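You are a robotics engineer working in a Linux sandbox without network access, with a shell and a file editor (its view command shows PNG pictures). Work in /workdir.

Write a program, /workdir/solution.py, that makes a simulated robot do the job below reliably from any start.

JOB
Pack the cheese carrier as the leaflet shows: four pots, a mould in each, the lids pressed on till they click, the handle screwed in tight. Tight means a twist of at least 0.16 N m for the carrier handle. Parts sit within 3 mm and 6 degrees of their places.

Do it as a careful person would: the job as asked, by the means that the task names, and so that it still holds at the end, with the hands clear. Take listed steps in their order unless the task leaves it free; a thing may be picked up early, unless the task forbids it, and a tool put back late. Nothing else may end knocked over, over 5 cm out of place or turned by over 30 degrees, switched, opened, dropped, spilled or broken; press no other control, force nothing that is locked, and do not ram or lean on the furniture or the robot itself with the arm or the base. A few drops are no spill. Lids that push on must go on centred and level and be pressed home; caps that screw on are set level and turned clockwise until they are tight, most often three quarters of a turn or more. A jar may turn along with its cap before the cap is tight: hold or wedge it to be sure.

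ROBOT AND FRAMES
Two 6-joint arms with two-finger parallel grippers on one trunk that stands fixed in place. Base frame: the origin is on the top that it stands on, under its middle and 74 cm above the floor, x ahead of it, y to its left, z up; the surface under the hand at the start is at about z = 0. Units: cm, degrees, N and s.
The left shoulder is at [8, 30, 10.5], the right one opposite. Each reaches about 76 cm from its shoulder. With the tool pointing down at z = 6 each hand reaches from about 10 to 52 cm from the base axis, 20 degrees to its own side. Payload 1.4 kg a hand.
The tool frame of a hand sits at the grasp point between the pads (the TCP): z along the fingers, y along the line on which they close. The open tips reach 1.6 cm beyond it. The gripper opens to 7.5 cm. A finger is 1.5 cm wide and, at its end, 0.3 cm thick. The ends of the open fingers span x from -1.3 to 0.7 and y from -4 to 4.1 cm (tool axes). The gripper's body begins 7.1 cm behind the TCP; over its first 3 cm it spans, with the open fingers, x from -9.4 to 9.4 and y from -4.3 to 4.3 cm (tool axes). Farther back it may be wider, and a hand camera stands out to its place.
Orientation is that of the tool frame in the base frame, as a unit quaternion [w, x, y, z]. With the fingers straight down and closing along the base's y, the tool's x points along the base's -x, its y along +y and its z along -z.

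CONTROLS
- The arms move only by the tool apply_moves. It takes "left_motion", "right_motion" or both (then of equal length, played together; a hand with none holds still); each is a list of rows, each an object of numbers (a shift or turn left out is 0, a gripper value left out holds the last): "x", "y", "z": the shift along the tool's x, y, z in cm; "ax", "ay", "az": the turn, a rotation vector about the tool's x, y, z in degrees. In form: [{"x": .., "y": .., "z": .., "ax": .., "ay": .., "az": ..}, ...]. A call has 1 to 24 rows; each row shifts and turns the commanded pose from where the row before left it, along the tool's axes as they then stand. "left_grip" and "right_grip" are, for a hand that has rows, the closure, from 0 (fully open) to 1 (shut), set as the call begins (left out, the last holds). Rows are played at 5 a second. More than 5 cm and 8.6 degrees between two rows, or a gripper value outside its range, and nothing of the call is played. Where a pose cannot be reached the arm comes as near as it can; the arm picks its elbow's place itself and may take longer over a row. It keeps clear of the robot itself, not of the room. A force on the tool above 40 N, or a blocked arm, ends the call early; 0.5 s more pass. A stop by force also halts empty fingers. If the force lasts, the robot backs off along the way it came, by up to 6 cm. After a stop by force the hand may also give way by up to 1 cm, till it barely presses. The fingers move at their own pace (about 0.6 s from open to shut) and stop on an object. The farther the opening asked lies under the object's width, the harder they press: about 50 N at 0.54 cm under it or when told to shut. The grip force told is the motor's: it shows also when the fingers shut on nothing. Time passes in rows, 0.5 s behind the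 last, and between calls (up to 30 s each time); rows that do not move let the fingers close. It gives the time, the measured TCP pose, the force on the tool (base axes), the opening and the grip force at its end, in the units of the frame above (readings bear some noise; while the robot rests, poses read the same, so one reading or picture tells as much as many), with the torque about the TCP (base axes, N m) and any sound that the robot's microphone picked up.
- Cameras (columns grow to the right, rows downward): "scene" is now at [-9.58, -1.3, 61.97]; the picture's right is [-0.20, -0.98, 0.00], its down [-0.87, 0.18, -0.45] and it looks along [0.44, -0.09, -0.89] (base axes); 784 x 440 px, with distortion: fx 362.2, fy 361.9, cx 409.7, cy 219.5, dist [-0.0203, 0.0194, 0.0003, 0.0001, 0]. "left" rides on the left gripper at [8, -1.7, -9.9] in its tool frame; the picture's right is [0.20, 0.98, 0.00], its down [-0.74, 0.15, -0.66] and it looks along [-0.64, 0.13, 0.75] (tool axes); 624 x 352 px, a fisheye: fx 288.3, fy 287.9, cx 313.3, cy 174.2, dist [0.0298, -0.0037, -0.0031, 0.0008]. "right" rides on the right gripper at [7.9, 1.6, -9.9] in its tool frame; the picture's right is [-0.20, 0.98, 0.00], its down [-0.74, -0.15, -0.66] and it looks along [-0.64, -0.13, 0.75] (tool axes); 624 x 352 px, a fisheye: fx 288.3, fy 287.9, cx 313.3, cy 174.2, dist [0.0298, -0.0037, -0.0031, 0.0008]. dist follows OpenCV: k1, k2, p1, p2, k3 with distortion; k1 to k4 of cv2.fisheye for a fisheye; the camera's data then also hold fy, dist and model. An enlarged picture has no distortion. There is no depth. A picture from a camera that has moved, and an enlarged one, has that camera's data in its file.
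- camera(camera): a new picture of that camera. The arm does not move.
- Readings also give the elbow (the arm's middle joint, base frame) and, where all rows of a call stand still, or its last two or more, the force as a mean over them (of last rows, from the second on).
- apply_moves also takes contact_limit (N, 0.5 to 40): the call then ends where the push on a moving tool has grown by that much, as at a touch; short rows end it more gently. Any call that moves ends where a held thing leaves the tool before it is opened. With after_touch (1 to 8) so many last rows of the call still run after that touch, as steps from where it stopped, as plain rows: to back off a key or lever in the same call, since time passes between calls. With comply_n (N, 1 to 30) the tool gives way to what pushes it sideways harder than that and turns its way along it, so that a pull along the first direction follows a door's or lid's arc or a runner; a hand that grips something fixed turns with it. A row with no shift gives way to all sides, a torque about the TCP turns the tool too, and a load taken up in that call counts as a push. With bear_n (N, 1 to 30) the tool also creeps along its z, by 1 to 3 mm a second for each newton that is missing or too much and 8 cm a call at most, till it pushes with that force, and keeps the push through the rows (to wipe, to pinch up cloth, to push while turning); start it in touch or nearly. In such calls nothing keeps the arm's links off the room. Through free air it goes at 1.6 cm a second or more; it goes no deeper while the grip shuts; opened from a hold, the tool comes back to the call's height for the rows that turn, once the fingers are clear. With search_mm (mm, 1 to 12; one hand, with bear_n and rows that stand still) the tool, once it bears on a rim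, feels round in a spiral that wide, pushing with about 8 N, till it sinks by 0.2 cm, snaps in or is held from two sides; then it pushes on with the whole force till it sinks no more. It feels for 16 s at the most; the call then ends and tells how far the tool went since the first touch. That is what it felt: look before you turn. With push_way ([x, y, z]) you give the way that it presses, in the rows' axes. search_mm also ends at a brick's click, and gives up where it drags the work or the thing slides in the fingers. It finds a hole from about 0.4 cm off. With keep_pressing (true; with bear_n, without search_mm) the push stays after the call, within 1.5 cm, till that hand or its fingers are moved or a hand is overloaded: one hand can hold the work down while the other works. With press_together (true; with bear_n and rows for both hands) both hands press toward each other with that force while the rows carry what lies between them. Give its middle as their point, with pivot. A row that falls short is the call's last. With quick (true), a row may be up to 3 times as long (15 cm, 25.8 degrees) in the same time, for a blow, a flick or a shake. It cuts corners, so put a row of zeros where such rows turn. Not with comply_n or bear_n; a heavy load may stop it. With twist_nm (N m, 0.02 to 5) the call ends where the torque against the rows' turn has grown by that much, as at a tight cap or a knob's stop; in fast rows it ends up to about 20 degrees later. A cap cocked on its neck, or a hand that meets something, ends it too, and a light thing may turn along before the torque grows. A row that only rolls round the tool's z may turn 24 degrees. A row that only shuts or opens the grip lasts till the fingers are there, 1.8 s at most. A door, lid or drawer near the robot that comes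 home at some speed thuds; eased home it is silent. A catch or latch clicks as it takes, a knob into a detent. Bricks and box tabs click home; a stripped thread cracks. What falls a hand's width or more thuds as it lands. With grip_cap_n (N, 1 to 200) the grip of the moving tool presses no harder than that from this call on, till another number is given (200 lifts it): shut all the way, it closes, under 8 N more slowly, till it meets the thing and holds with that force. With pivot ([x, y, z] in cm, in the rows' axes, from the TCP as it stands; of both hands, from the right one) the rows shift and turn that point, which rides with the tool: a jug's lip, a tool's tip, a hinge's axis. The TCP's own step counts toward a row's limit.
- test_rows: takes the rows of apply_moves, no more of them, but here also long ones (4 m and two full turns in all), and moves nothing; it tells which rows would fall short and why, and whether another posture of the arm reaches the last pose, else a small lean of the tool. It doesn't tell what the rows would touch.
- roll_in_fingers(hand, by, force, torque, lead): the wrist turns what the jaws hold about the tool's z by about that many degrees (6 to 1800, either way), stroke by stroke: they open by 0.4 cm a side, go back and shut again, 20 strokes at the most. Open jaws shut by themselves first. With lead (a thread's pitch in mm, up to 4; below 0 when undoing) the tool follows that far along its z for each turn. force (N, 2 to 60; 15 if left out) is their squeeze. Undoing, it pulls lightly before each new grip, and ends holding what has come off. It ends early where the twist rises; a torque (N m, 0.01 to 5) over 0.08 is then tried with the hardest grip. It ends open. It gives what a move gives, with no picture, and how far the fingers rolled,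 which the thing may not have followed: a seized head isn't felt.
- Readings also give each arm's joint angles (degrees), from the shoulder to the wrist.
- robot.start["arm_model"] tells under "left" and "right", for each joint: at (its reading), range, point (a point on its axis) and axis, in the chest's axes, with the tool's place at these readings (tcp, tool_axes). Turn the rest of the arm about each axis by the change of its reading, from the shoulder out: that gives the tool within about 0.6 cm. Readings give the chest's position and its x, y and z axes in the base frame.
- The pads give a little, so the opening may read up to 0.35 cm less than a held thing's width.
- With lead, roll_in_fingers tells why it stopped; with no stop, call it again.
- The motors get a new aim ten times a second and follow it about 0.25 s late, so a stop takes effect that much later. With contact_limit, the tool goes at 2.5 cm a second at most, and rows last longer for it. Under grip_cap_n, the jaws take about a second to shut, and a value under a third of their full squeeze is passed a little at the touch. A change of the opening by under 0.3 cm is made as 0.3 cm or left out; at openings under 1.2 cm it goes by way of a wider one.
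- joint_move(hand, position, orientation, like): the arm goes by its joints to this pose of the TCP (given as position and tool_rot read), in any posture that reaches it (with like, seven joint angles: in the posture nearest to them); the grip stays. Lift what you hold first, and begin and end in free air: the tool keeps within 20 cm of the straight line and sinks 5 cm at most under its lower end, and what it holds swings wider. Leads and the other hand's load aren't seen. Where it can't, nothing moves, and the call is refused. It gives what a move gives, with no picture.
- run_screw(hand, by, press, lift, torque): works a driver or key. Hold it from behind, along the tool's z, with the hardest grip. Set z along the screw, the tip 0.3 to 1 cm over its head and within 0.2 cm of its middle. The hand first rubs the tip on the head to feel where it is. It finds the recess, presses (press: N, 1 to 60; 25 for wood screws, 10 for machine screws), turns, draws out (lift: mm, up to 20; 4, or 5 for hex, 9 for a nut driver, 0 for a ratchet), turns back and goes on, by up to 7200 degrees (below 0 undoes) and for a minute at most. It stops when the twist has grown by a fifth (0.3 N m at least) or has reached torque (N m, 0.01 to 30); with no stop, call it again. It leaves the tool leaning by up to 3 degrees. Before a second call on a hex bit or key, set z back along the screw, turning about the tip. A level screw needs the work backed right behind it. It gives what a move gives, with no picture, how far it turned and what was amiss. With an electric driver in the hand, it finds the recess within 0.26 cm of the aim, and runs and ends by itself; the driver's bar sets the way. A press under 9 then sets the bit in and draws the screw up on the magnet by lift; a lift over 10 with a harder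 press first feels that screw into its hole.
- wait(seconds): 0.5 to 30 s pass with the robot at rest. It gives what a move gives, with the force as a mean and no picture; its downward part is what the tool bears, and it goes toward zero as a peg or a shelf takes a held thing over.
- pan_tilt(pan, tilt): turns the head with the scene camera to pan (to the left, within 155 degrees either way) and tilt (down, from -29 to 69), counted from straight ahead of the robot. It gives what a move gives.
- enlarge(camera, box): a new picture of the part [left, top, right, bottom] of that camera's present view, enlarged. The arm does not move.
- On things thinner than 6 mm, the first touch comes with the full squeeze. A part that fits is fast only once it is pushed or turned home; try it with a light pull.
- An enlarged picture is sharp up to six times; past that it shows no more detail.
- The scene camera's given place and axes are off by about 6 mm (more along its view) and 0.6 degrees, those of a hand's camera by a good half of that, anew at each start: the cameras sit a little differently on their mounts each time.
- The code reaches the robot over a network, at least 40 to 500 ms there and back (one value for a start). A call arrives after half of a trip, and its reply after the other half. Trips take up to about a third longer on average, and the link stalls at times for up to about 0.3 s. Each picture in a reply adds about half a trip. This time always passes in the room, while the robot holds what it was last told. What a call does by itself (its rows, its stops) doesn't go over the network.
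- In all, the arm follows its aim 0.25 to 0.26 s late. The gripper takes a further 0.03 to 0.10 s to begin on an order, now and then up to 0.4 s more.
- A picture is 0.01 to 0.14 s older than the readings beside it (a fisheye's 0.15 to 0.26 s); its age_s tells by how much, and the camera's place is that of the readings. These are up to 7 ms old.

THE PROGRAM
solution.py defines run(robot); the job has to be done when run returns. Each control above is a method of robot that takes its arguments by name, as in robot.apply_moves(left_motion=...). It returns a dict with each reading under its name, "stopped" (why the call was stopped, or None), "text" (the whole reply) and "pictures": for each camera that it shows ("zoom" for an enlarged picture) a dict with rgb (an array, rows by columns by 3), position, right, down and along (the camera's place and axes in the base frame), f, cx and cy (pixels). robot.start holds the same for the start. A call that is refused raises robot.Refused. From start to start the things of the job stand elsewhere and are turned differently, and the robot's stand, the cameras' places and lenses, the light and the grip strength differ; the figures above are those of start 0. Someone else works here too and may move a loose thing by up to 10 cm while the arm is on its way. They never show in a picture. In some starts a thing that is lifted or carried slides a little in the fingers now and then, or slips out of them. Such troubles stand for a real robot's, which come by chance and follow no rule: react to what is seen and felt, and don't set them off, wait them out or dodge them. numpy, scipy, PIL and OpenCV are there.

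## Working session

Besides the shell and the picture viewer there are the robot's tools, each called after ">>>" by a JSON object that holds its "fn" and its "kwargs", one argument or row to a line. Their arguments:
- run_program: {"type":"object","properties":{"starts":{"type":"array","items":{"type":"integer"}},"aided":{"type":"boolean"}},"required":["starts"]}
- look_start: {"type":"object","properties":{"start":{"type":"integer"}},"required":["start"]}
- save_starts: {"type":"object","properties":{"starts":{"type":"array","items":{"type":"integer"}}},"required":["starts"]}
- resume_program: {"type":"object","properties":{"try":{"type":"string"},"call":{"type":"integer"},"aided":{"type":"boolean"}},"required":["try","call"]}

Start 0 reads:
clock: 0.0
left_position: [39.22, 29.7, 11.57]
left_tool_rot: [-0.021, -0.002, 1.0, -0.002]
left_contact_force: [-0.2, 0.1, -0.4]
left_torque: [0.02, 0.01, 0.0]
left_grip_width: 7.5
left_gripper_force: 0.1
left_joint angles: [0.4, 25.7, 0.0, 75.5, 81.2, 89.8, 0.5]
left_elbow: [19.5, 29.91, 34.29]
right_position: [39.67, -29.7, 12.28]
right_tool_rot: [-0.019, -0.001, 1.0, 0.003]
right_contact_force: [-0.2, -0.3, -0.3]
right_torque: [-0.04, -0.01, -0.01]
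right_grip_width: 7.5
right_gripper_force: 0.0
right_joint angles: [0.3, 26.6, 0.0, 72.6, 83.0, 89.7, 0.2]
right_elbow: [19.79, -29.89, 34.09]
chest position: [0.01, -0.01, 10.49]
chest axes: [[1.0, 0.0, 0.0], [0.0, 1.0, 0.0], [0.0, 0.0, 1.0]]
head pan, tilt: [-11.5, 63.2]
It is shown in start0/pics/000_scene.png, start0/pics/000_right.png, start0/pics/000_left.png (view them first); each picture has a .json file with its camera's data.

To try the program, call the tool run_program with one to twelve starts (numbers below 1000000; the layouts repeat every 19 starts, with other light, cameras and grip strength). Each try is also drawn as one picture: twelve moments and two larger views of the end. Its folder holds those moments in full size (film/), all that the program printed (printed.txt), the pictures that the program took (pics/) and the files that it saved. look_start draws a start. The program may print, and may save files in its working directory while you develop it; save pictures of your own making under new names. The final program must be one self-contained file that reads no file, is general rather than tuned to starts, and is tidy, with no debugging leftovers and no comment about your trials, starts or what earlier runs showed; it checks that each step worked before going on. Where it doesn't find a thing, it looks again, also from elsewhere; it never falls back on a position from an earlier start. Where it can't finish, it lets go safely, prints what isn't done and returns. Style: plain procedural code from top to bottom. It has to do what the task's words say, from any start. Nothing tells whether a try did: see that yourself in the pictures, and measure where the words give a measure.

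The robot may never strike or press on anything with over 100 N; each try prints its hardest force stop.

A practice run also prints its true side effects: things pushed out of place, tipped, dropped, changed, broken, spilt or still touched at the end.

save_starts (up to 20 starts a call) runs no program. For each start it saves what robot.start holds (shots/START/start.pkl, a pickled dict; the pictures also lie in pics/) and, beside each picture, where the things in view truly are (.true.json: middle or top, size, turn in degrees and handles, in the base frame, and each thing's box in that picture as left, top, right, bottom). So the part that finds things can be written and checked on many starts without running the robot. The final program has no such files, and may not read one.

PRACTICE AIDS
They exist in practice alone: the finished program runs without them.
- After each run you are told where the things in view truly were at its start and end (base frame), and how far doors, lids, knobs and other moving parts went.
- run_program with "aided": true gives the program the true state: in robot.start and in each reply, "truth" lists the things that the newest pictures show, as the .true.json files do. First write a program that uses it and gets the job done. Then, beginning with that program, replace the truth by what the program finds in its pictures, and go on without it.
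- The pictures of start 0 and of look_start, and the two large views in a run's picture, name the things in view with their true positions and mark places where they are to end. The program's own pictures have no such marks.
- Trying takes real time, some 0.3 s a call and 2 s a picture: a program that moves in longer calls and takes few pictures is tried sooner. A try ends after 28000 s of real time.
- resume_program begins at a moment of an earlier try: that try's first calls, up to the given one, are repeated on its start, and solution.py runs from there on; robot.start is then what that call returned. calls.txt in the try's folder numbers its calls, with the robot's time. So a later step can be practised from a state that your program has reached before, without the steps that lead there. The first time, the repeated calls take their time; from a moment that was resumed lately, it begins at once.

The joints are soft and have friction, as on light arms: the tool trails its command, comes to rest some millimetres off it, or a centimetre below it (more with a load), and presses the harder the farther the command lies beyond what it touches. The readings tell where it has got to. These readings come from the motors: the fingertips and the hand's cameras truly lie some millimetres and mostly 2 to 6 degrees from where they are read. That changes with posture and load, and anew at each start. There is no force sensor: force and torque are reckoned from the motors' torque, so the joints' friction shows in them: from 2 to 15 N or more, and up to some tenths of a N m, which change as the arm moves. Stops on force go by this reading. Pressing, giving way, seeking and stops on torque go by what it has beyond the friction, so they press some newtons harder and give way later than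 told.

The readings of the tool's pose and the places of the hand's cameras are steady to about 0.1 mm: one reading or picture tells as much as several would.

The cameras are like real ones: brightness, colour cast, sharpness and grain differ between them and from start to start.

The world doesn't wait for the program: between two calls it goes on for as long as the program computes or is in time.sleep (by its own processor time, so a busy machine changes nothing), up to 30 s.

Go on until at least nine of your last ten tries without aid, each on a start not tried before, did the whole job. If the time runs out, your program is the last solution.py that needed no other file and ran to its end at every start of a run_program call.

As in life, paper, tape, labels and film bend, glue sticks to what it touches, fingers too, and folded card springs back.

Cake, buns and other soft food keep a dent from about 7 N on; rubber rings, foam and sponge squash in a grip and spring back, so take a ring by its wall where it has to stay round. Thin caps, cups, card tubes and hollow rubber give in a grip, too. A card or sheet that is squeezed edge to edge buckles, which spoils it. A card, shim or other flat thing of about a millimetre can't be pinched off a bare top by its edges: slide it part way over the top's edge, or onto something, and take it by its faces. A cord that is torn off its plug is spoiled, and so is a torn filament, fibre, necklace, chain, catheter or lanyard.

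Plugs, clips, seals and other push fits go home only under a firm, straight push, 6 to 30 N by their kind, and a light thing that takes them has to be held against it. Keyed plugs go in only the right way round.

```bash
cd /workdir; ls -laR . | head -50; nproc; free -g; python3 -c "import cv2, scipy, numpy; print(cv2.__version__, scipy.__version__, numpy.__version__)"; python3 --version
```

```text
.:
total 16
drwxr-xr-x  4 agent agent 4096 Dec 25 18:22 .
drwxr-xr-x 22 root  root  4096 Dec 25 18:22 ..
drwxr-xr-x  2 agent agent 4096 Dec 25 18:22 pics
drwxr-xr-x  3 agent agent 4096 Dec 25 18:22 start0

./pics:
total 8
drwxr-xr-x 2 agent agent 4096 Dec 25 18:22 .
drwxr-xr-x 4 agent agent 4096 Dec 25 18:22 ..

./start0:
total 12
drwxr-xr-x 3 agent agent 4096 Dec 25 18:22 .
drwxr-xr-x 4 agent agent 4096 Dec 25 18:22 ..
drwxr-xr-x 2 agent agent 4096 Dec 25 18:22 pics

./start0/pics:
total 1196
drwxr-xr-x 2 agent agent   4096 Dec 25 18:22 .
drwxr-xr-x 3 agent agent   4096 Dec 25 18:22 ..
-rw-r--r-- 1 agent agent    270 Jan  1  1970 000_left.json
-rw-r--r-- 1 agent agent 344686 Jan  1  1970 000_left.png
-rw-r--r-- 1 agent agent    272 Jan  1  1970 000_right.json
-rw-r--r-- 1 agent agent 338643 Jan  1  1970 000_right.png
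-rw-r--r-- 1 agent agent    273 Jan  1  1970 000_scene.json
-rw-r--r-- 1 agent agent 513724 Jan  1  1970 000_scene.png
2
               total        used        free      shared  buff/cache   available
Mem:               3           0           3           0           0           3
Swap:              0           0           0
4.12.0 1.16.1 2.3.5
Python 3.13.15
```

View /workdir/start0/pics/000_scene.png

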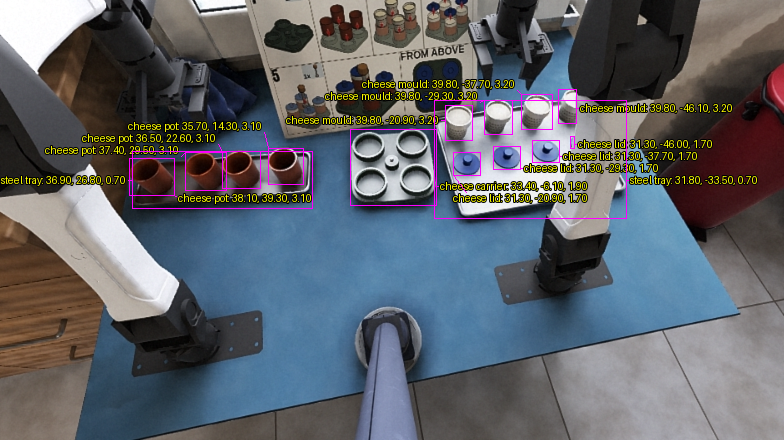

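View /workdir/start0/pics/000_right.png

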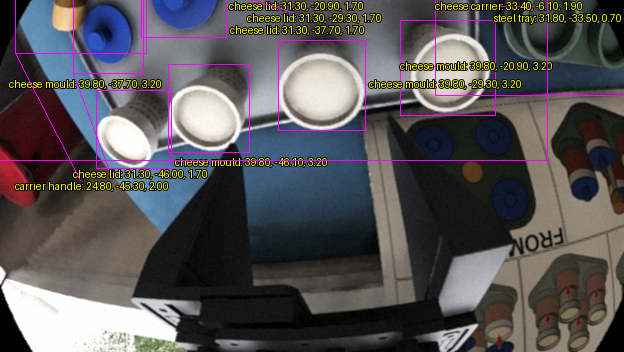

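View /workdir/start0/pics/000_left.png

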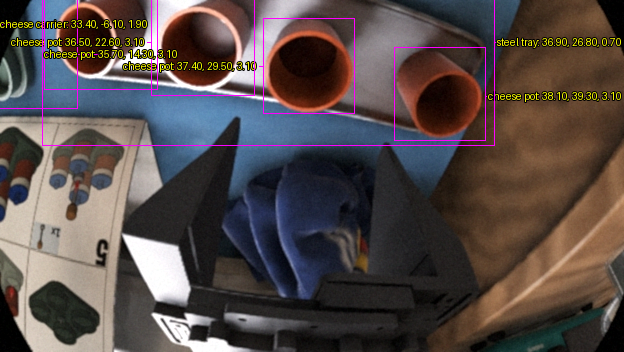

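>>> {"fn": "save_starts", "kwargs": {
  "starts": [0,1,2,3,4,5,6,7,8,9,10,11,12,13,14,15,16,17,18]
}}

```text
shots/0: start.pkl, pics/000_scene.true.json, pics/000_right.true.json, pics/000_left.true.json
shots/1: start.pkl, pics/000_scene.true.json, pics/000_right.true.json, pics/000_left.true.json
shots/2: start.pkl, pics/000_scene.true.json, pics/000_right.true.json, pics/000_left.true.json
shots/3: start.pkl, pics/000_scene.true.json, pics/000_right.true.json, pics/000_left.true.json
shots/4: start.pkl, pics/000_scene.true.json, pics/000_right.true.json, pics/000_left.true.json
shots/5: start.pkl, pics/000_scene.true.json, pics/000_right.true.json, pics/000_left.true.json
shots/6: start.pkl, pics/000_scene.true.json, pics/000_right.true.json, pics/000_left.true.json
shots/7: start.pkl, pics/000_scene.true.json, pics/000_right.true.json, pics/000_left.true.json
shots/8: start.pkl, pics/000_scene.true.json, pics/000_right.true.json, pics/000_left.true.json
shots/9: start.pkl, pics/000_scene.true.json, pics/000_right.true.json, pics/000_left.true.json
shots/10: start.pkl, pics/000_scene.true.json, pics/000_right.true.json, pics/000_left.true.json
shots/11: start.pkl, pics/000_scene.true.json, pics/000_right.true.json, pics/000_left.true.json
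shots/12: start.pkl, pics/000_scene.true.json, pics/000_right.true.json, pics/000_left.true.json
shots/13: start.pkl, pics/000_scene.true.json, pics/000_right.true.json, pics/000_left.true.json
shots/14: start.pkl, pics/000_scene.true.json, pics/000_right.true.json, pics/000_left.true.json
shots/15: start.pkl, pics/000_scene.true.json, pics/000_right.true.json, pics/000_left.true.json
shots/16: start.pkl, pics/000_scene.true.json, pics/000_right.true.json, pics/000_left.true.json
shots/17: start.pkl, pics/000_scene.true.json, pics/000_right.true.json, pics/000_left.true.json
shots/18: start.pkl, pics/000_scene.true.json, pics/000_right.true.json, pics/000_left.true.json
```

```bash
cd /workdir; cat start0/pics/*.json; ls -R shots | head -40
```

```text
{"position": [31.65, 28.02, 21.8], "right": [-0.2056, 0.9786, 0.0047], "down": [0.7655, 0.158, 0.6237], "along": [0.6096, 0.1318, -0.7817], "f": 288.3, "cx": 313.3, "cy": 174.2, "fy": 287.9, "dist": [0.0298, -0.0037, -0.0031, 0.0008], "model": "fisheye", "age_s": 0.223}{"position": [32.08, -28.14, 22.53], "right": [0.201, 0.9796, -0.0042], "down": [0.7635, -0.154, 0.6271], "along": [0.6137, -0.1292, -0.779], "f": 288.3, "cx": 313.3, "cy": 174.2, "fy": 287.9, "dist": [0.0298, -0.0037, -0.0031, 0.0008], "model": "fisheye", "age_s": 0.193}{"position": [-9.58, -1.3, 61.97], "right": [-0.1995, -0.9799, 0.0], "down": [-0.8749, 0.1781, -0.4504], "along": [0.4414, -0.0899, -0.8928], "f": 362.2, "cx": 409.7, "cy": 219.5, "fy": 361.9, "dist": [-0.0203, 0.0194, 0.0003, 0.0001, 0], "model": "radial", "age_s": 0.027}shots:
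0
1
10
11
12
13
14
15
16
17
18
2
3
4
5
6
7
8
9

shots/0:
pics
start.pkl

shots/0/pics:
000_left.json
000_left.png
000_left.true.json
000_right.json
000_right.png
000_right.true.json
000_scene.json
000_scene.png
000_scene.true.json

shots/1:
pics
start.pkl
```

```bash
cd /workdir; cat shots/0/pics/000_scene.true.json; echo; cat shots/0/pics/000_right.true.json; echo; python3 -c "
import pickle
s=pickle.load(open('shots/0/start.pkl','rb'))
for k,v in s.items():
    if k=='pictures':
        for c,p in v.items(): print(c,{a:(b if a!='rgb' else b.shape) for a,b in p.items()})
    else: print(k,':',v)
"
```

```text
{"time_s": 0.0, "things": [{"name": "cheese carrier", "centre": [33.4, -6.1, 1.9], "size": [16.4, 16.4, 3.8], "yaw": -95.0, "tilt": 0, "foot_top_z": [0.0, 3.8], "box": [350, 129, 436, 205]}, {"name": "cheese pot", "centre": [38.1, 39.3, 3.1], "size": [5.4, 5.3, 5.0], "yaw": -96.0, "tilt": 0, "foot_top_z": [0.6, 5.6], "box": [129, 158, 174, 195]}, {"name": "cheese mould", "centre": [39.8, -20.9, 3.2], "size": [5.4, 5.3, 5.2], "yaw": -90.0, "tilt": 0, "foot_top_z": [0.6, 5.8], "box": [445, 105, 472, 140]}, {"name": "cheese pot", "centre": [37.4, 29.5, 3.1], "size": [5.4, 5.3, 5.0], "yaw": -10.0, "tilt": 0, "foot_top_z": [0.6, 5.6], "box": [185, 152, 226, 190]}, {"name": "cheese mould", "centre": [39.8, -29.3, 3.2], "size": [5.4, 5.3, 5.2], "yaw": -90.0, "tilt": 0, "foot_top_z": [0.6, 5.8], "box": [484, 100, 512, 134]}, {"name": "cheese pot", "centre": [36.5, 22.6, 3.1], "size": [5.4, 5.3, 5.0], "yaw": -96.0, "tilt": 0, "foot_top_z": [0.6, 5.6], "box": [222, 151, 260, 188]}, {"name": "cheese mould", "centre": [39.8, -37.7, 3.2], "size": [5.4, 5.3, 5.2], "yaw": -90.0, "tilt": 0, "foot_top_z": [0.6, 5.8], "box": [521, 94, 552, 129]}, {"name": "cheese pot", "centre": [35.7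, 14.3, 3.1], "size": [5.4, 5.3, 5.0], "yaw": -96.0, "tilt": 0, "foot_top_z": [0.6, 5.6], "box": [268, 148, 303, 184]}, {"name": "cheese mould", "centre": [39.8, -46.1, 3.2], "size": [5.4, 5.3, 5.2], "yaw": -90.0, "tilt": 0, "foot_top_z": [0.6, 5.8], "box": [558, 89, 576, 123]}, {"name": "cheese lid", "centre": [31.3, -20.9, 1.7], "size": [5.5, 5.5, 2.2], "yaw": -90.0, "tilt": 0, "foot_top_z": [0.6, 2.8], "box": [453, 152, 480, 175]}, {"name": "cheese lid", "centre": [31.3, -29.3, 1.7], "size": [5.5, 5.5, 2.2], "yaw": -90.0, "tilt": 0, "foot_top_z": [0.6, 2.8], "box": [493, 146, 520, 169]}, {"name": "cheese lid", "centre": [31.3, -37.7, 1.7], "size": [5.5, 5.5, 2.2], "yaw": -90.0, "tilt": 0, "foot_top_z": [0.6, 2.8], "box": [532, 140, 559, 162]}, {"name": "cheese lid", "centre": [31.3, -46.0, 1.7], "size": [5.5, 5.5, 2.2], "yaw": -90.0, "tilt": 0, "foot_top_z": [0.6, 2.8], "box": [570, 136, 574, 148]}, {"name": "carrier handle", "centre": [24.8, -45.3, 2.0], "size": [3.0, 3.0, 10.5], "yaw": 51.0, "tilt": 89, "foot_top_z": [0.3, 3.8]}, {"name": "steel tray", "centre": [36.9, 26.8, 0.7], "size": [33.5, 10.0, 1.4], "yaw": -96.0, "tilt": 0, "foot_top_z": [0.0, 1.4], "box": [132, 151, 312, 208]}, {"name": "steel tray", "centre": [31.8, -33.5, 0.7], "size": [33.5, 24.5, 1.4], "yaw": -90.0, "tilt": 0, "foot_top_z": [0.0, 1.4], "box": [434, 100, 626, 218]}]}
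{"time_s": 0.0, "things": [{"name": "cheese carrier", "centre": [33.4, -6.1, 1.9], "size": [16.4, 16.4, 3.8], "yaw": -95.0, "tilt": 0, "foot_top_z": [0.0, 3.8], "box": [435, -147, 643, 95]}, {"name": "cheese pot", "centre": [38.1, 39.3, 3.1], "size": [5.4, 5.3, 5.0], "yaw": -96.0, "tilt": 0, "foot_top_z": [0.6, 5.6]}, {"name": "cheese mould", "centre": [39.8, -20.9, 3.2], "size": [5.4, 5.3, 5.2], "yaw": -90.0, "tilt": 0, "foot_top_z": [0.6, 5.8], "box": [400, 20, 495, 115]}, {"name": "cheese pot", "centre": [37.4, 29.5, 3.1], "size": [5.4, 5.3, 5.0], "yaw": -10.0, "tilt": 0, "foot_top_z": [0.6, 5.6]}, {"name": "cheese mould", "centre": [39.8, -29.3, 3.2], "size": [5.4, 5.3, 5.2], "yaw": -90.0, "tilt": 0, "foot_top_z": [0.6, 5.8], "box": [278, 40, 365, 130]}, {"name": "cheese pot", "centre": [36.5, 22.6, 3.1], "size": [5.4, 5.3, 5.0], "yaw": -96.0, "tilt": 0, "foot_top_z": [0.6, 5.6]}, {"name": "cheese mould", "centre": [39.8, -37.7, 3.2], "size": [5.4, 5.3, 5.2], "yaw": -90.0, "tilt": 0, "foot_top_z": [0.6, 5.8], "box": [168, 64, 249, 152]}, {"name": "cheese pot", "centre": [35.7, 14.3, 3.1], "size": [5.4, 5.3, 5.0], "yaw": -96.0, "tilt": 0, "foot_top_z": [0.6, 5.6]}, {"name": "cheese mould", "centre": [39.8, -46.1, 3.2], "size": [5.4, 5.3, 5.2], "yaw": -90.0, "tilt": 0, "foot_top_z": [0.6, 5.8], "box": [96, 90, 171, 168]}, {"name": "cheese lid", "centre": [31.3, -20.9, 1.7], "size": [5.5, 5.5, 2.2], "yaw": -90.0, "tilt": 0, "foot_top_z": [0.6, 2.8], "box": [370, -107, 472, -13]}, {"name": "cheese lid", "centre": [31.3, -29.3, 1.7], "size": [5.5, 5.5, 2.2], "yaw": -90.0, "tilt": 0, "foot_top_z": [0.6, 2.8], "box": [247, -82, 338, -2]}, {"name": "cheese lid", "centre": [31.3, -37.7, 1.7], "size": [5.5, 5.5, 2.2], "yaw": -90.0, "tilt": 0, "foot_top_z": [0.6, 2.8], "box": [141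, -49, 226, 37]}, {"name": "cheese lid", "centre": [31.3, -46.0, 1.7], "size": [5.5, 5.5, 2.2], "yaw": -90.0, "tilt": 0, "foot_top_z": [0.6, 2.8], "box": [73, -8, 143, 73]}, {"name": "carrier handle", "centre": [24.8, -45.3, 2.0], "size": [3.0, 3.0, 10.5], "yaw": 51.0, "tilt": 89, "foot_top_z": [0.3, 3.8], "box": [15, -128, 146, 53]}, {"name": "steel tray", "centre": [36.9, 26.8, 0.7], "size": [33.5, 10.0, 1.4], "yaw": -96.0, "tilt": 0, "foot_top_z": [0.0, 1.4]}, {"name": "steel tray", "centre": [31.8, -33.5, 0.7], "size": [33.5, 24.5, 1.4], "yaw": -90.0, "tilt": 0, "foot_top_z": [0.0, 1.4], "box": [-17, -139, 547, 160]}]}
stopped : None
text : clock: 0.0
left_position: [39.22, 29.7, 11.57]
left_tool_rot: [-0.021, -0.002, 1.0, -0.002]
left_contact_force: [-0.2, 0.1, -0.4]
left_torque: [0.02, 0.01, 0.0]
left_grip_width: 7.5
left_gripper_force: 0.1
left_joint angles: [0.4, 25.7, 0.0, 75.5, 81.2, 89.8, 0.5]
left_elbow: [19.5, 29.91, 34.29]
right_position: [39.67, -29.7, 12.28]
right_tool_rot: [-0.019, -0.001, 1.0, 0.003]
right_contact_force: [-0.2, -0.3, -0.3]
right_torque: [-0.04, -0.01, -0.01]
right_grip_width: 7.5
right_gripper_force: 0.0
right_joint angles: [0.3, 26.6, 0.0, 72.6, 83.0, 89.7, 0.2]
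right_elbow: [19.79, -29.89, 34.09]
chest position: [0.01, -0.01, 10.49]
chest axes: [[1.0, 0.0, 0.0], [0.0, 1.0, 0.0], [0.0, 0.0, 1.0]]
head pan, tilt: [-11.5, 63.2]
clock : 0.0
left_position : [39.22, 29.7, 11.57]
left_tool_rot : [-0.021, -0.002, 1.0, -0.002]
left_contact_force : [-0.2, 0.1, -0.4]
left_torque : [0.02, 0.01, 0.0]
left_grip_width : 7.5
left_gripper_force : 0.1
left_joint angles : [0.4, 25.7, 0.0, 75.5, 81.2, 89.8, 0.5]
left_elbow : [19.5, 29.91, 34.29]
right_position : [39.67, -29.7, 12.28]
right_tool_rot : [-0.019, -0.001, 1.0, 0.003]
right_contact_force : [-0.2, -0.3, -0.3]
right_torque : [-0.04, -0.01, -0.01]
right_grip_width : 7.5
right_gripper_force : 0.0
right_joint angles : [0.3, 26.6, 0.0, 72.6, 83.0, 89.7, 0.2]
right_elbow : [19.79, -29.89, 34.09]
chest position : [0.01, -0.01, 10.49]
chest axes : [[1.0, 0.0, 0.0], [0.0, 1.0, 0.0], [0.0, 0.0, 1.0]]
head pan, tilt : [-11.5, 63.2]
scene {'position': array([-9.58, -1.3 , 61.97]), 'right': array([-0.1995, -0.9799,  0.    ]), 'down': array([-0.8749,  0.1781, -0.4504]), 'along': array([ 0.4414, -0.0899, -0.8928]), 'f': 362.2, 'cx': 409.7, 'cy': 219.5, 'fy': 361.9, 'dist': array([-0.0203,  0.0194,  0.0003,  0.0001,  0.    ]), 'model': 'radial', 'age_s': 0.027, 'rgb': (440, 784, 3)}
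right {'position': array([ 32.08, -28.14,  22.53]), 'right': array([ 0.201 ,  0.9796, -0.0042]), 'down': array([ 0.7635, -0.154 ,  0.6271]), 'along': array([ 0.6137, -0.1292, -0.779 ]), 'f': 288.3, 'cx': 313.3, 'cy': 174.2, 'fy': 287.9, 'dist': array([ 0.0298, -0.0037, -0.0031,  0.0008]), 'model': 'fisheye', 'age_s': 0.193, 'rgb': (352, 624, 3)}
left {'position': array([31.65, 28.02, 21.8 ]), 'right': array([-0.2056,  0.9786,  0.0047]), 'down': array([0.7655, 0.158 , 0.6237]), 'along': array([ 0.6096,  0.1318, -0.7817]), 'f': 288.3, 'cx': 313.3, 'cy': 174.2, 'fy': 287.9, 'dist': array([ 0.0298, -0.0037, -0.0031,  0.0008]), 'model': 'fisheye', 'age_s': 0.223, 'rgb': (352, 624, 3)}
arm_model : {'left': {'at': [0.36, 25.72, 0.0, 75.53, 81.2, 89.81, 0.52], 'range': [[-148.0, 173.0], [-88.0, 118.0], [0.0, 0.0], [2.0, 175.0], [-88.0, 88.0], [2.0, 178.0], [-118.0, 118.0]], 'point': [[6.0, 30.0, -4.09], [8.0, 29.99, 0.0], [8.0, 29.99, 0.0], [19.46, 29.91, 23.79], [44.66, 29.76, 24.89], [48.29, 29.74, 17.33], [44.19, 29.75, 13.97]], 'axis': [[0.0, 0.0, -1.0], [0.0062, 1.0, 0.0], [0.0, 0.0, 0.0], [0.0062, 1.0, 0.0], [0.0062, 1.0, 0.0], [0.9991, -0.0062, -0.0427], [0.0427, 0.0031, 0.9991]], 'slides': [False, False, False, False, False, False, False], 'tcp': [39.23, 29.7, 1.07], 'tool_axes': [[-0.9991, -0.0029, 0.0427], [-0.003, 1.0, -0.003], [-0.0427, -0.0031, -0.9991]]}, 'right': {'at': [0.34, 26.6, 0.0, 72.61, 82.97, 89.7, 0.23], 'range': [[-148.0, 173.0], [-88.0, 118.0], [0.0, 0.0], [2.0, 175.0], [-88.0, 88.0], [2.0, 178.0], [-118.0, 118.0]], 'point': [[6.0, -30.0, -4.09], [8.0, -29.99, 0.0], [8.0, -29.99, 0.0], [19.82, -29.92, 23.61], [44.97, -29.77, 25.61], [48.63, -29.75, 18.07], [44.55, -29.75, 14.69]], 'axis': [[0.0, 0.0, 1.0], [-0.006, 1.0, 0.0], [0.0, 0.0, 0.0], [-0.006,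 1.0, 0.0], [-0.006, 1.0, 0.0], [-0.9993, -0.006, 0.038], [-0.038, 0.0049, -0.9993]], 'slides': [False, False, False, False, False, False, False], 'tcp': [39.66, -29.7, 1.77], 'tool_axes': [[-0.9993, -0.002, 0.038], [-0.0018, 1.0, 0.005], [-0.038, 0.0049, -0.9993]]}}
```

```bash
cd /workdir; python3 -c "
import cv2, numpy as np
ims=[cv2.imread(f'shots/{i}/pics/000_scene.png') for i in range(19)]
for i,im in enumerate(ims): cv2.putText(im,str(i),(10,30),0,1,(0,255,255),2)
ims.append(ims[0]*0)
for k in range(0,20,4):
    cv2.imwrite(f'pics/m{k//4}.png',np.vstack([np.hstack(ims[k:k+2]),np.hstack(ims[k+2:k+4])]))
"
```

```text
(no output)
```

View /workdir/pics/m0.png

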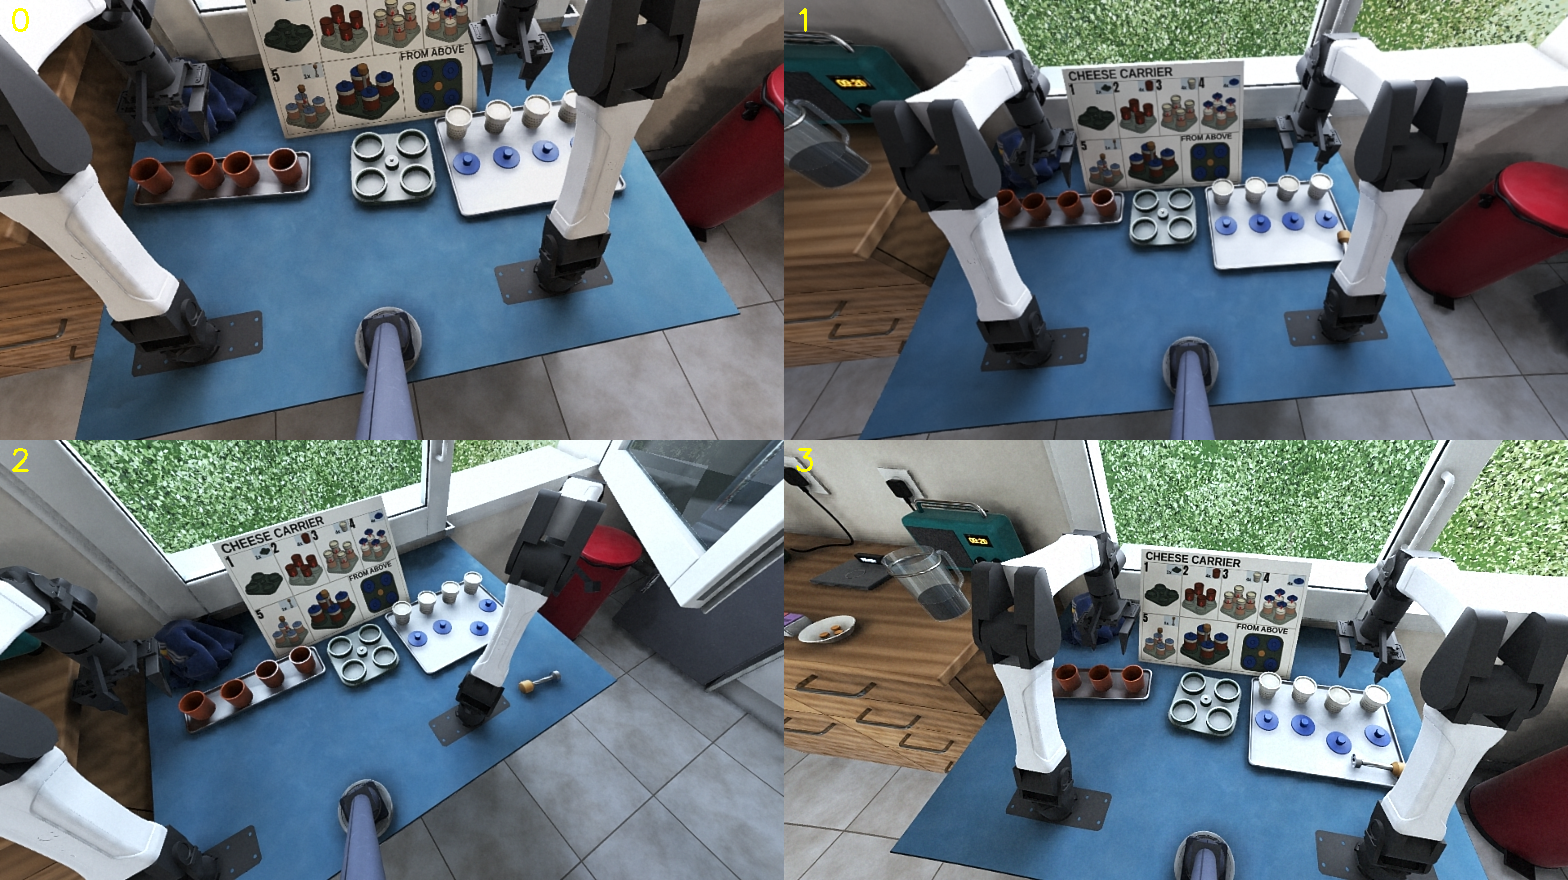

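View /workdir/pics/m1.png

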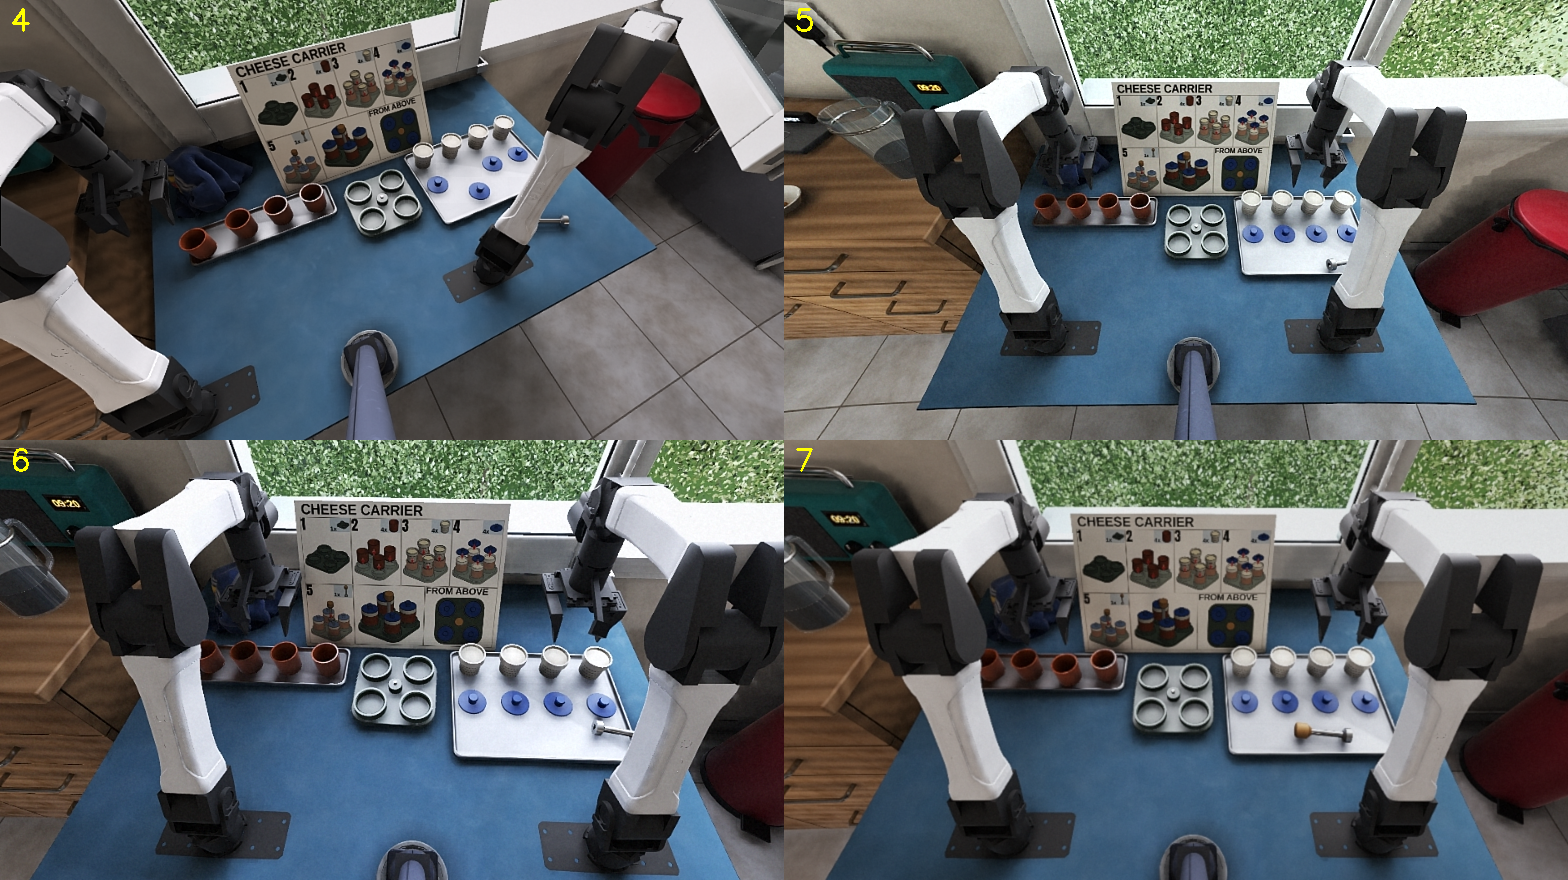

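View /workdir/pics/m2.png

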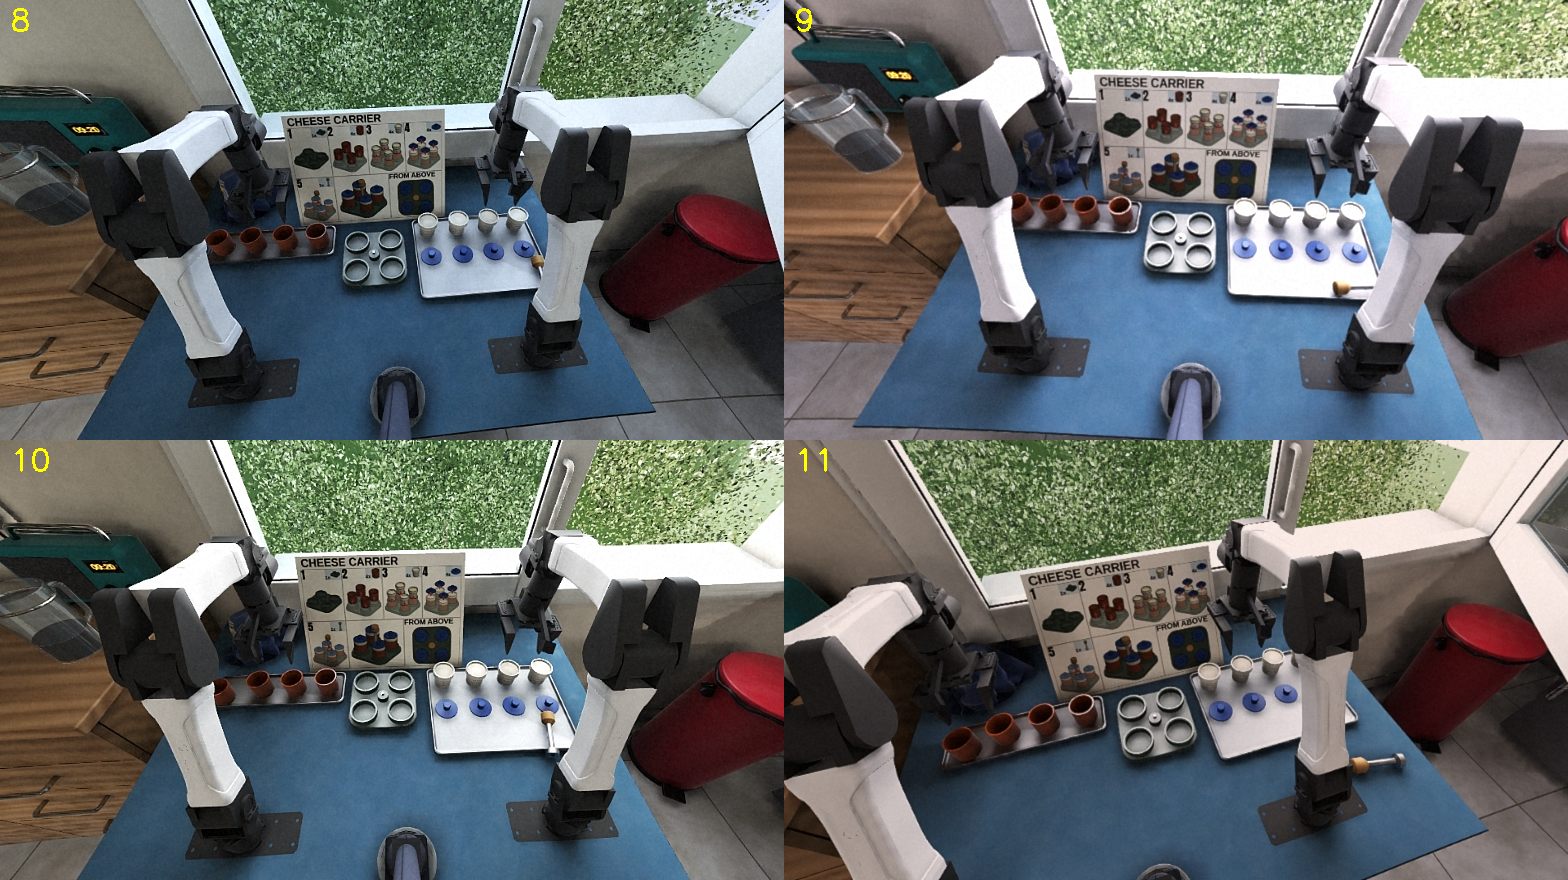

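View /workdir/pics/m3.png

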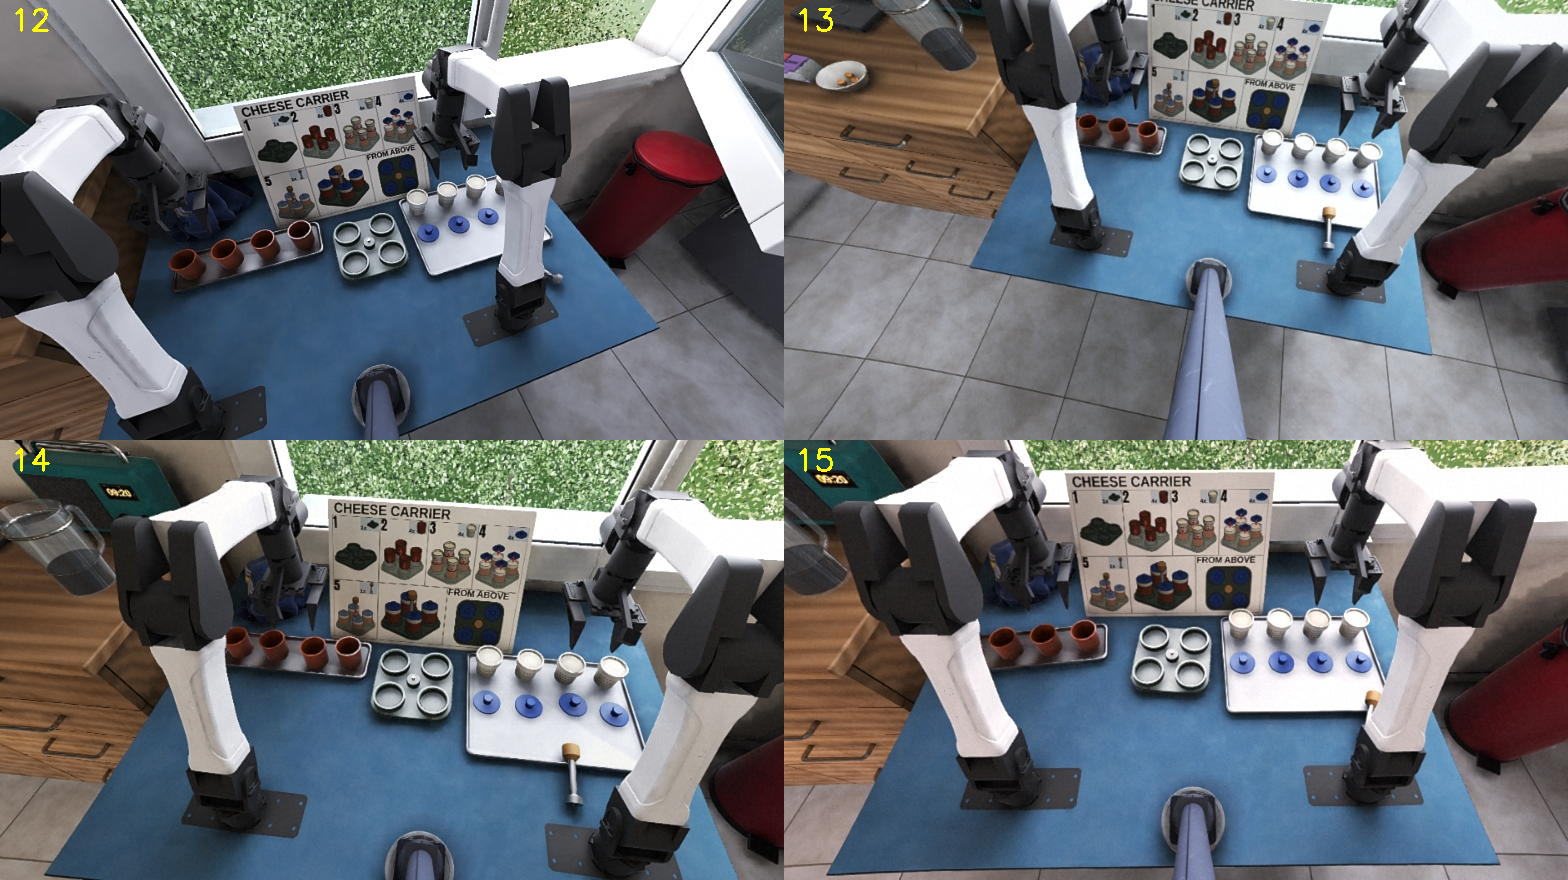

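View /workdir/pics/m4.png

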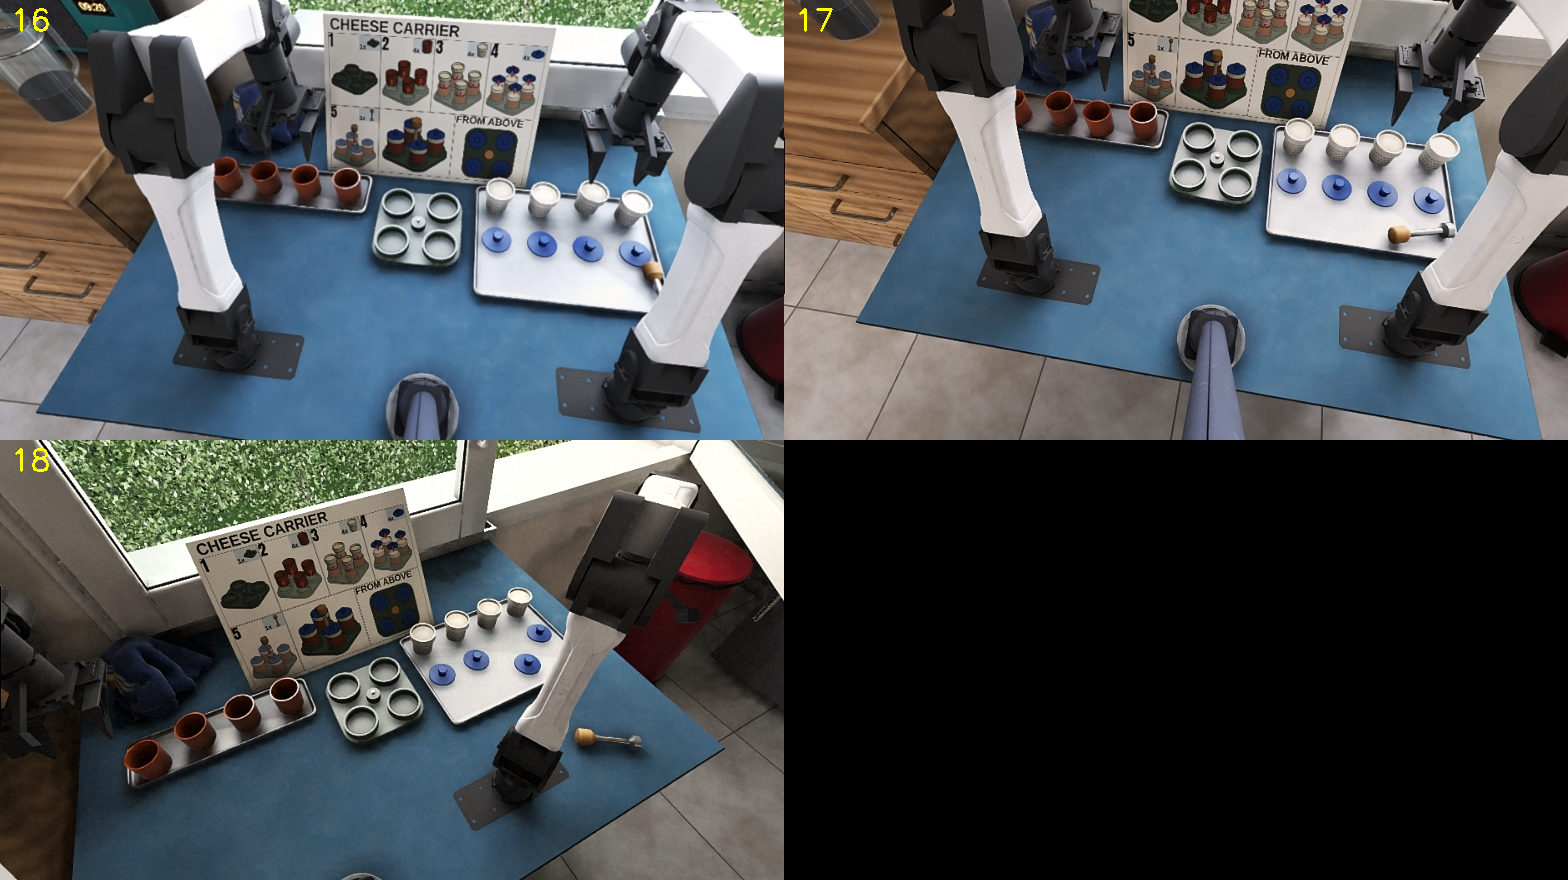

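```bash
cd /workdir; python3 -c "
import json,pickle
import numpy as np
for i in range(19):
    T={}
    seen=set()
    for c in ['scene','left','right']:
        for t in json.load(open(f'shots/{i}/pics/000_{c}.true.json'))['things']:
            k=(t['name'],tuple(t['centre']))
            if k in seen: continue
            seen.add(k); T.setdefault(t['name'],[]).append(t)
    s=pickle.load(open(f'shots/{i}/start.pkl','rb'))
    p=s['pictures']['scene']
    print(i,'cam',p['position'],p['f'],s['head pan, tilt'],'L',s['left_position'],'R',s['right_position'], s['pictures']['left']['f'], s['arm_model']['left']['point'][0],s['arm_model']['right']['point'][0])
    for n,ts in T.items():
        if n in('cheese carrier','carrier handle','steel tray'):
            print('   ',n,[(t['centre'],t['yaw'],t['tilt'],t['size'],t['foot_top_z']) for t in ts])
        else: print('   ',n,[tuple(t['centre'][:2]) for t in ts], set((tuple(t['size']),t['tilt'],t['centre'][2]) for t in ts))
"

```

```text
0 cam [-9.58 -1.3  61.97] 362.2 [-11.5, 63.2] L [39.22, 29.7, 11.57] R [39.67, -29.7, 12.28] 288.3 [6.0, 30.0, -4.09] [6.0, -30.0, -4.09]
    cheese carrier [([33.4, -6.1, 1.9], -95.0, 0, [16.4, 16.4, 3.8], [0.0, 3.8])]
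    cheese pot [(38.1, 39.3), (37.4, 29.5), (36.5, 22.6), (35.7, 14.3)] {((5.4, 5.3, 5.0), 0, 3.1)}
    cheese mould [(39.8, -20.9), (39.8, -29.3), (39.8, -37.7), (39.8, -46.1)] {((5.4, 5.3, 5.2), 0, 3.2)}
    cheese lid [(31.3, -20.9), (31.3, -29.3), (31.3, -37.7), (31.3, -46.0)] {((5.5, 5.5, 2.2), 0, 1.7)}
    carrier handle [([24.8, -45.3, 2.0], 51.0, 89, [3.0, 3.0, 10.5], [0.3, 3.8])]
    steel tray [([36.9, 26.8, 0.7], -96.0, 0, [33.5, 10.0, 1.4], [0.0, 1.4]), ([31.8, -33.5, 0.7], -90.0, 0, [33.5, 24.5, 1.4], [0.0, 1.4])]
1 cam [-8.59 -0.64 62.86] 302.0 [-4.9, 55.9] L [39.86, 29.64, 10.96] R [39.54, -29.64, 11.99] 288.3 [6.0, 30.0, -4.09] [6.0, -30.0, -4.09]
    cheese carrier [([35.1, 4.4, 1.9], -92.0, 0, [16.4, 16.4, 3.8], [0.0, 3.8])]
    cheese pot [(40.7, 43.5), (39.1, 35.7), (39.1, 27.3), (39.1, 18.9)] {((5.4, 5.3, 5.0), 0, 3.1)}
    cheese mould [(39.8, -10.9), (39.8, -19.3), (39.8, -27.7), (39.8, -36.1)] {((5.4, 5.3, 5.2), 0, 3.2)}
    cheese lid [(31.3, -10.9), (31.3, -19.3), (31.3, -27.7), (31.3, -36.1)] {((5.5, 5.5, 2.2), 0, 1.7)}
    carrier handle [([21.3, -37.2, 2.0], 167.0, 89, [3.0, 3.0, 10.5], [0.4, 3.6])]
    steel tray [([39.1, 31.5, 0.7], -90.0, 0, [33.5, 10.0, 1.4], [0.0, 1.4]), ([31.8, -23.5, 0.7], -90.0, 0, [33.5, 24.5, 1.4], [0.0, 1.4])]
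2 cam [-9.51 -3.83 62.96] 283.3 [-30.6, 55.1] L [39.75, 29.7, 10.92] R [18.77, -62.94, 11.69] 288.3 [6.0, 30.0, -4.09] [6.0, -30.0, -4.09]
    cheese carrier [([34.3, -15.4, 1.9], -91.0, 0, [16.4, 16.4, 3.8], [0.0, 3.8])]
    cheese pot [(39.1, 24.1), (37.7, 15.6), (39.1, 7.3), (39.1, -1.1)] {((5.4, 5.3, 5.0), 0, 3.1)}
    cheese mould [(39.8, -30.9), (39.8, -39.3), (39.8, -47.7), (39.8, -56.1)] {((5.4, 5.3, 5.2), 0, 3.2)}
    cheese lid [(31.3, -30.9), (31.3, -39.3), (25.4, -48.0), (31.3, -56.1)] {((5.5, 5.5, 2.2), 0, 1.7)}
    carrier handle [([3.5, -49.6, 1.5], -100.0, 89, [3.0, 3.0, 10.5], [-0.1, 3.0])]Traceback (most recent call last):
  File "<string>", line 18, in <module>
    else: print('   ',n,[tuple(t['centre'][:2]) for t in ts], set((tuple(t['size']),t['tilt'],t['centre'][2]) for t in ts))
                                                              ~~~^^^^^^^^^^^^^^^^^^^^^^^^^^^^^^^^^^^^^^^^^^^^^^^^^^^^^^^^^
  File "<string>", line 18, in <genexpr>
    else: print('   ',n,[tuple(t['centre'][:2]) for t in ts], set((tuple(t['size']),t['tilt'],t['centre'][2]) for t in ts))
                                                                         ~^^^^^^^^
KeyError: 'size'
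```

>>> {"fn": "look_start", "kwargs": {
  "start": 2
}}

```text
clock: 0.0
left_position: [39.75, 29.7, 10.92]
left_tool_rot: [-0.011, -0.001, 1.0, -0.002]
left_contact_force: [-0.4, -1.0, 0.1]
left_torque: [-0.01, 0.01, -0.04]
left_grip_width: 7.5
left_gripper_force: 0.0
left_joint angles: [0.4, 25.7, 0.0, 76.7, 78.8, 89.8, 0.4]
left_elbow: [19.5, 29.89, 34.31]
right_position: [18.77, -62.94, 11.69]
right_tool_rot: [-0.001, 0.002, 1.0, -0.01]
right_contact_force: [0.9, -0.8, -0.8]
right_torque: [0.01, -0.01, 0.02]
right_grip_width: 7.5
right_gripper_force: 0.0
right_joint angles: [-62.2, 21.3, 0.0, 81.1, 76.7, 90.6, -62.0]
right_elbow: [11.4, -40.2, 35.09]
chest position: [0.0, 0.0, 10.5]
chest axes: [[1.0, 0.0, 0.0], [0.0, 1.0, 0.0], [0.0, 0.0, 1.0]]
head pan, tilt: [-30.6, 55.1]
pictures: runs/002_start2/pics/000_scene.png, runs/002_start2/pics/000_right.png, runs/002_start2/pics/000_left.png
```

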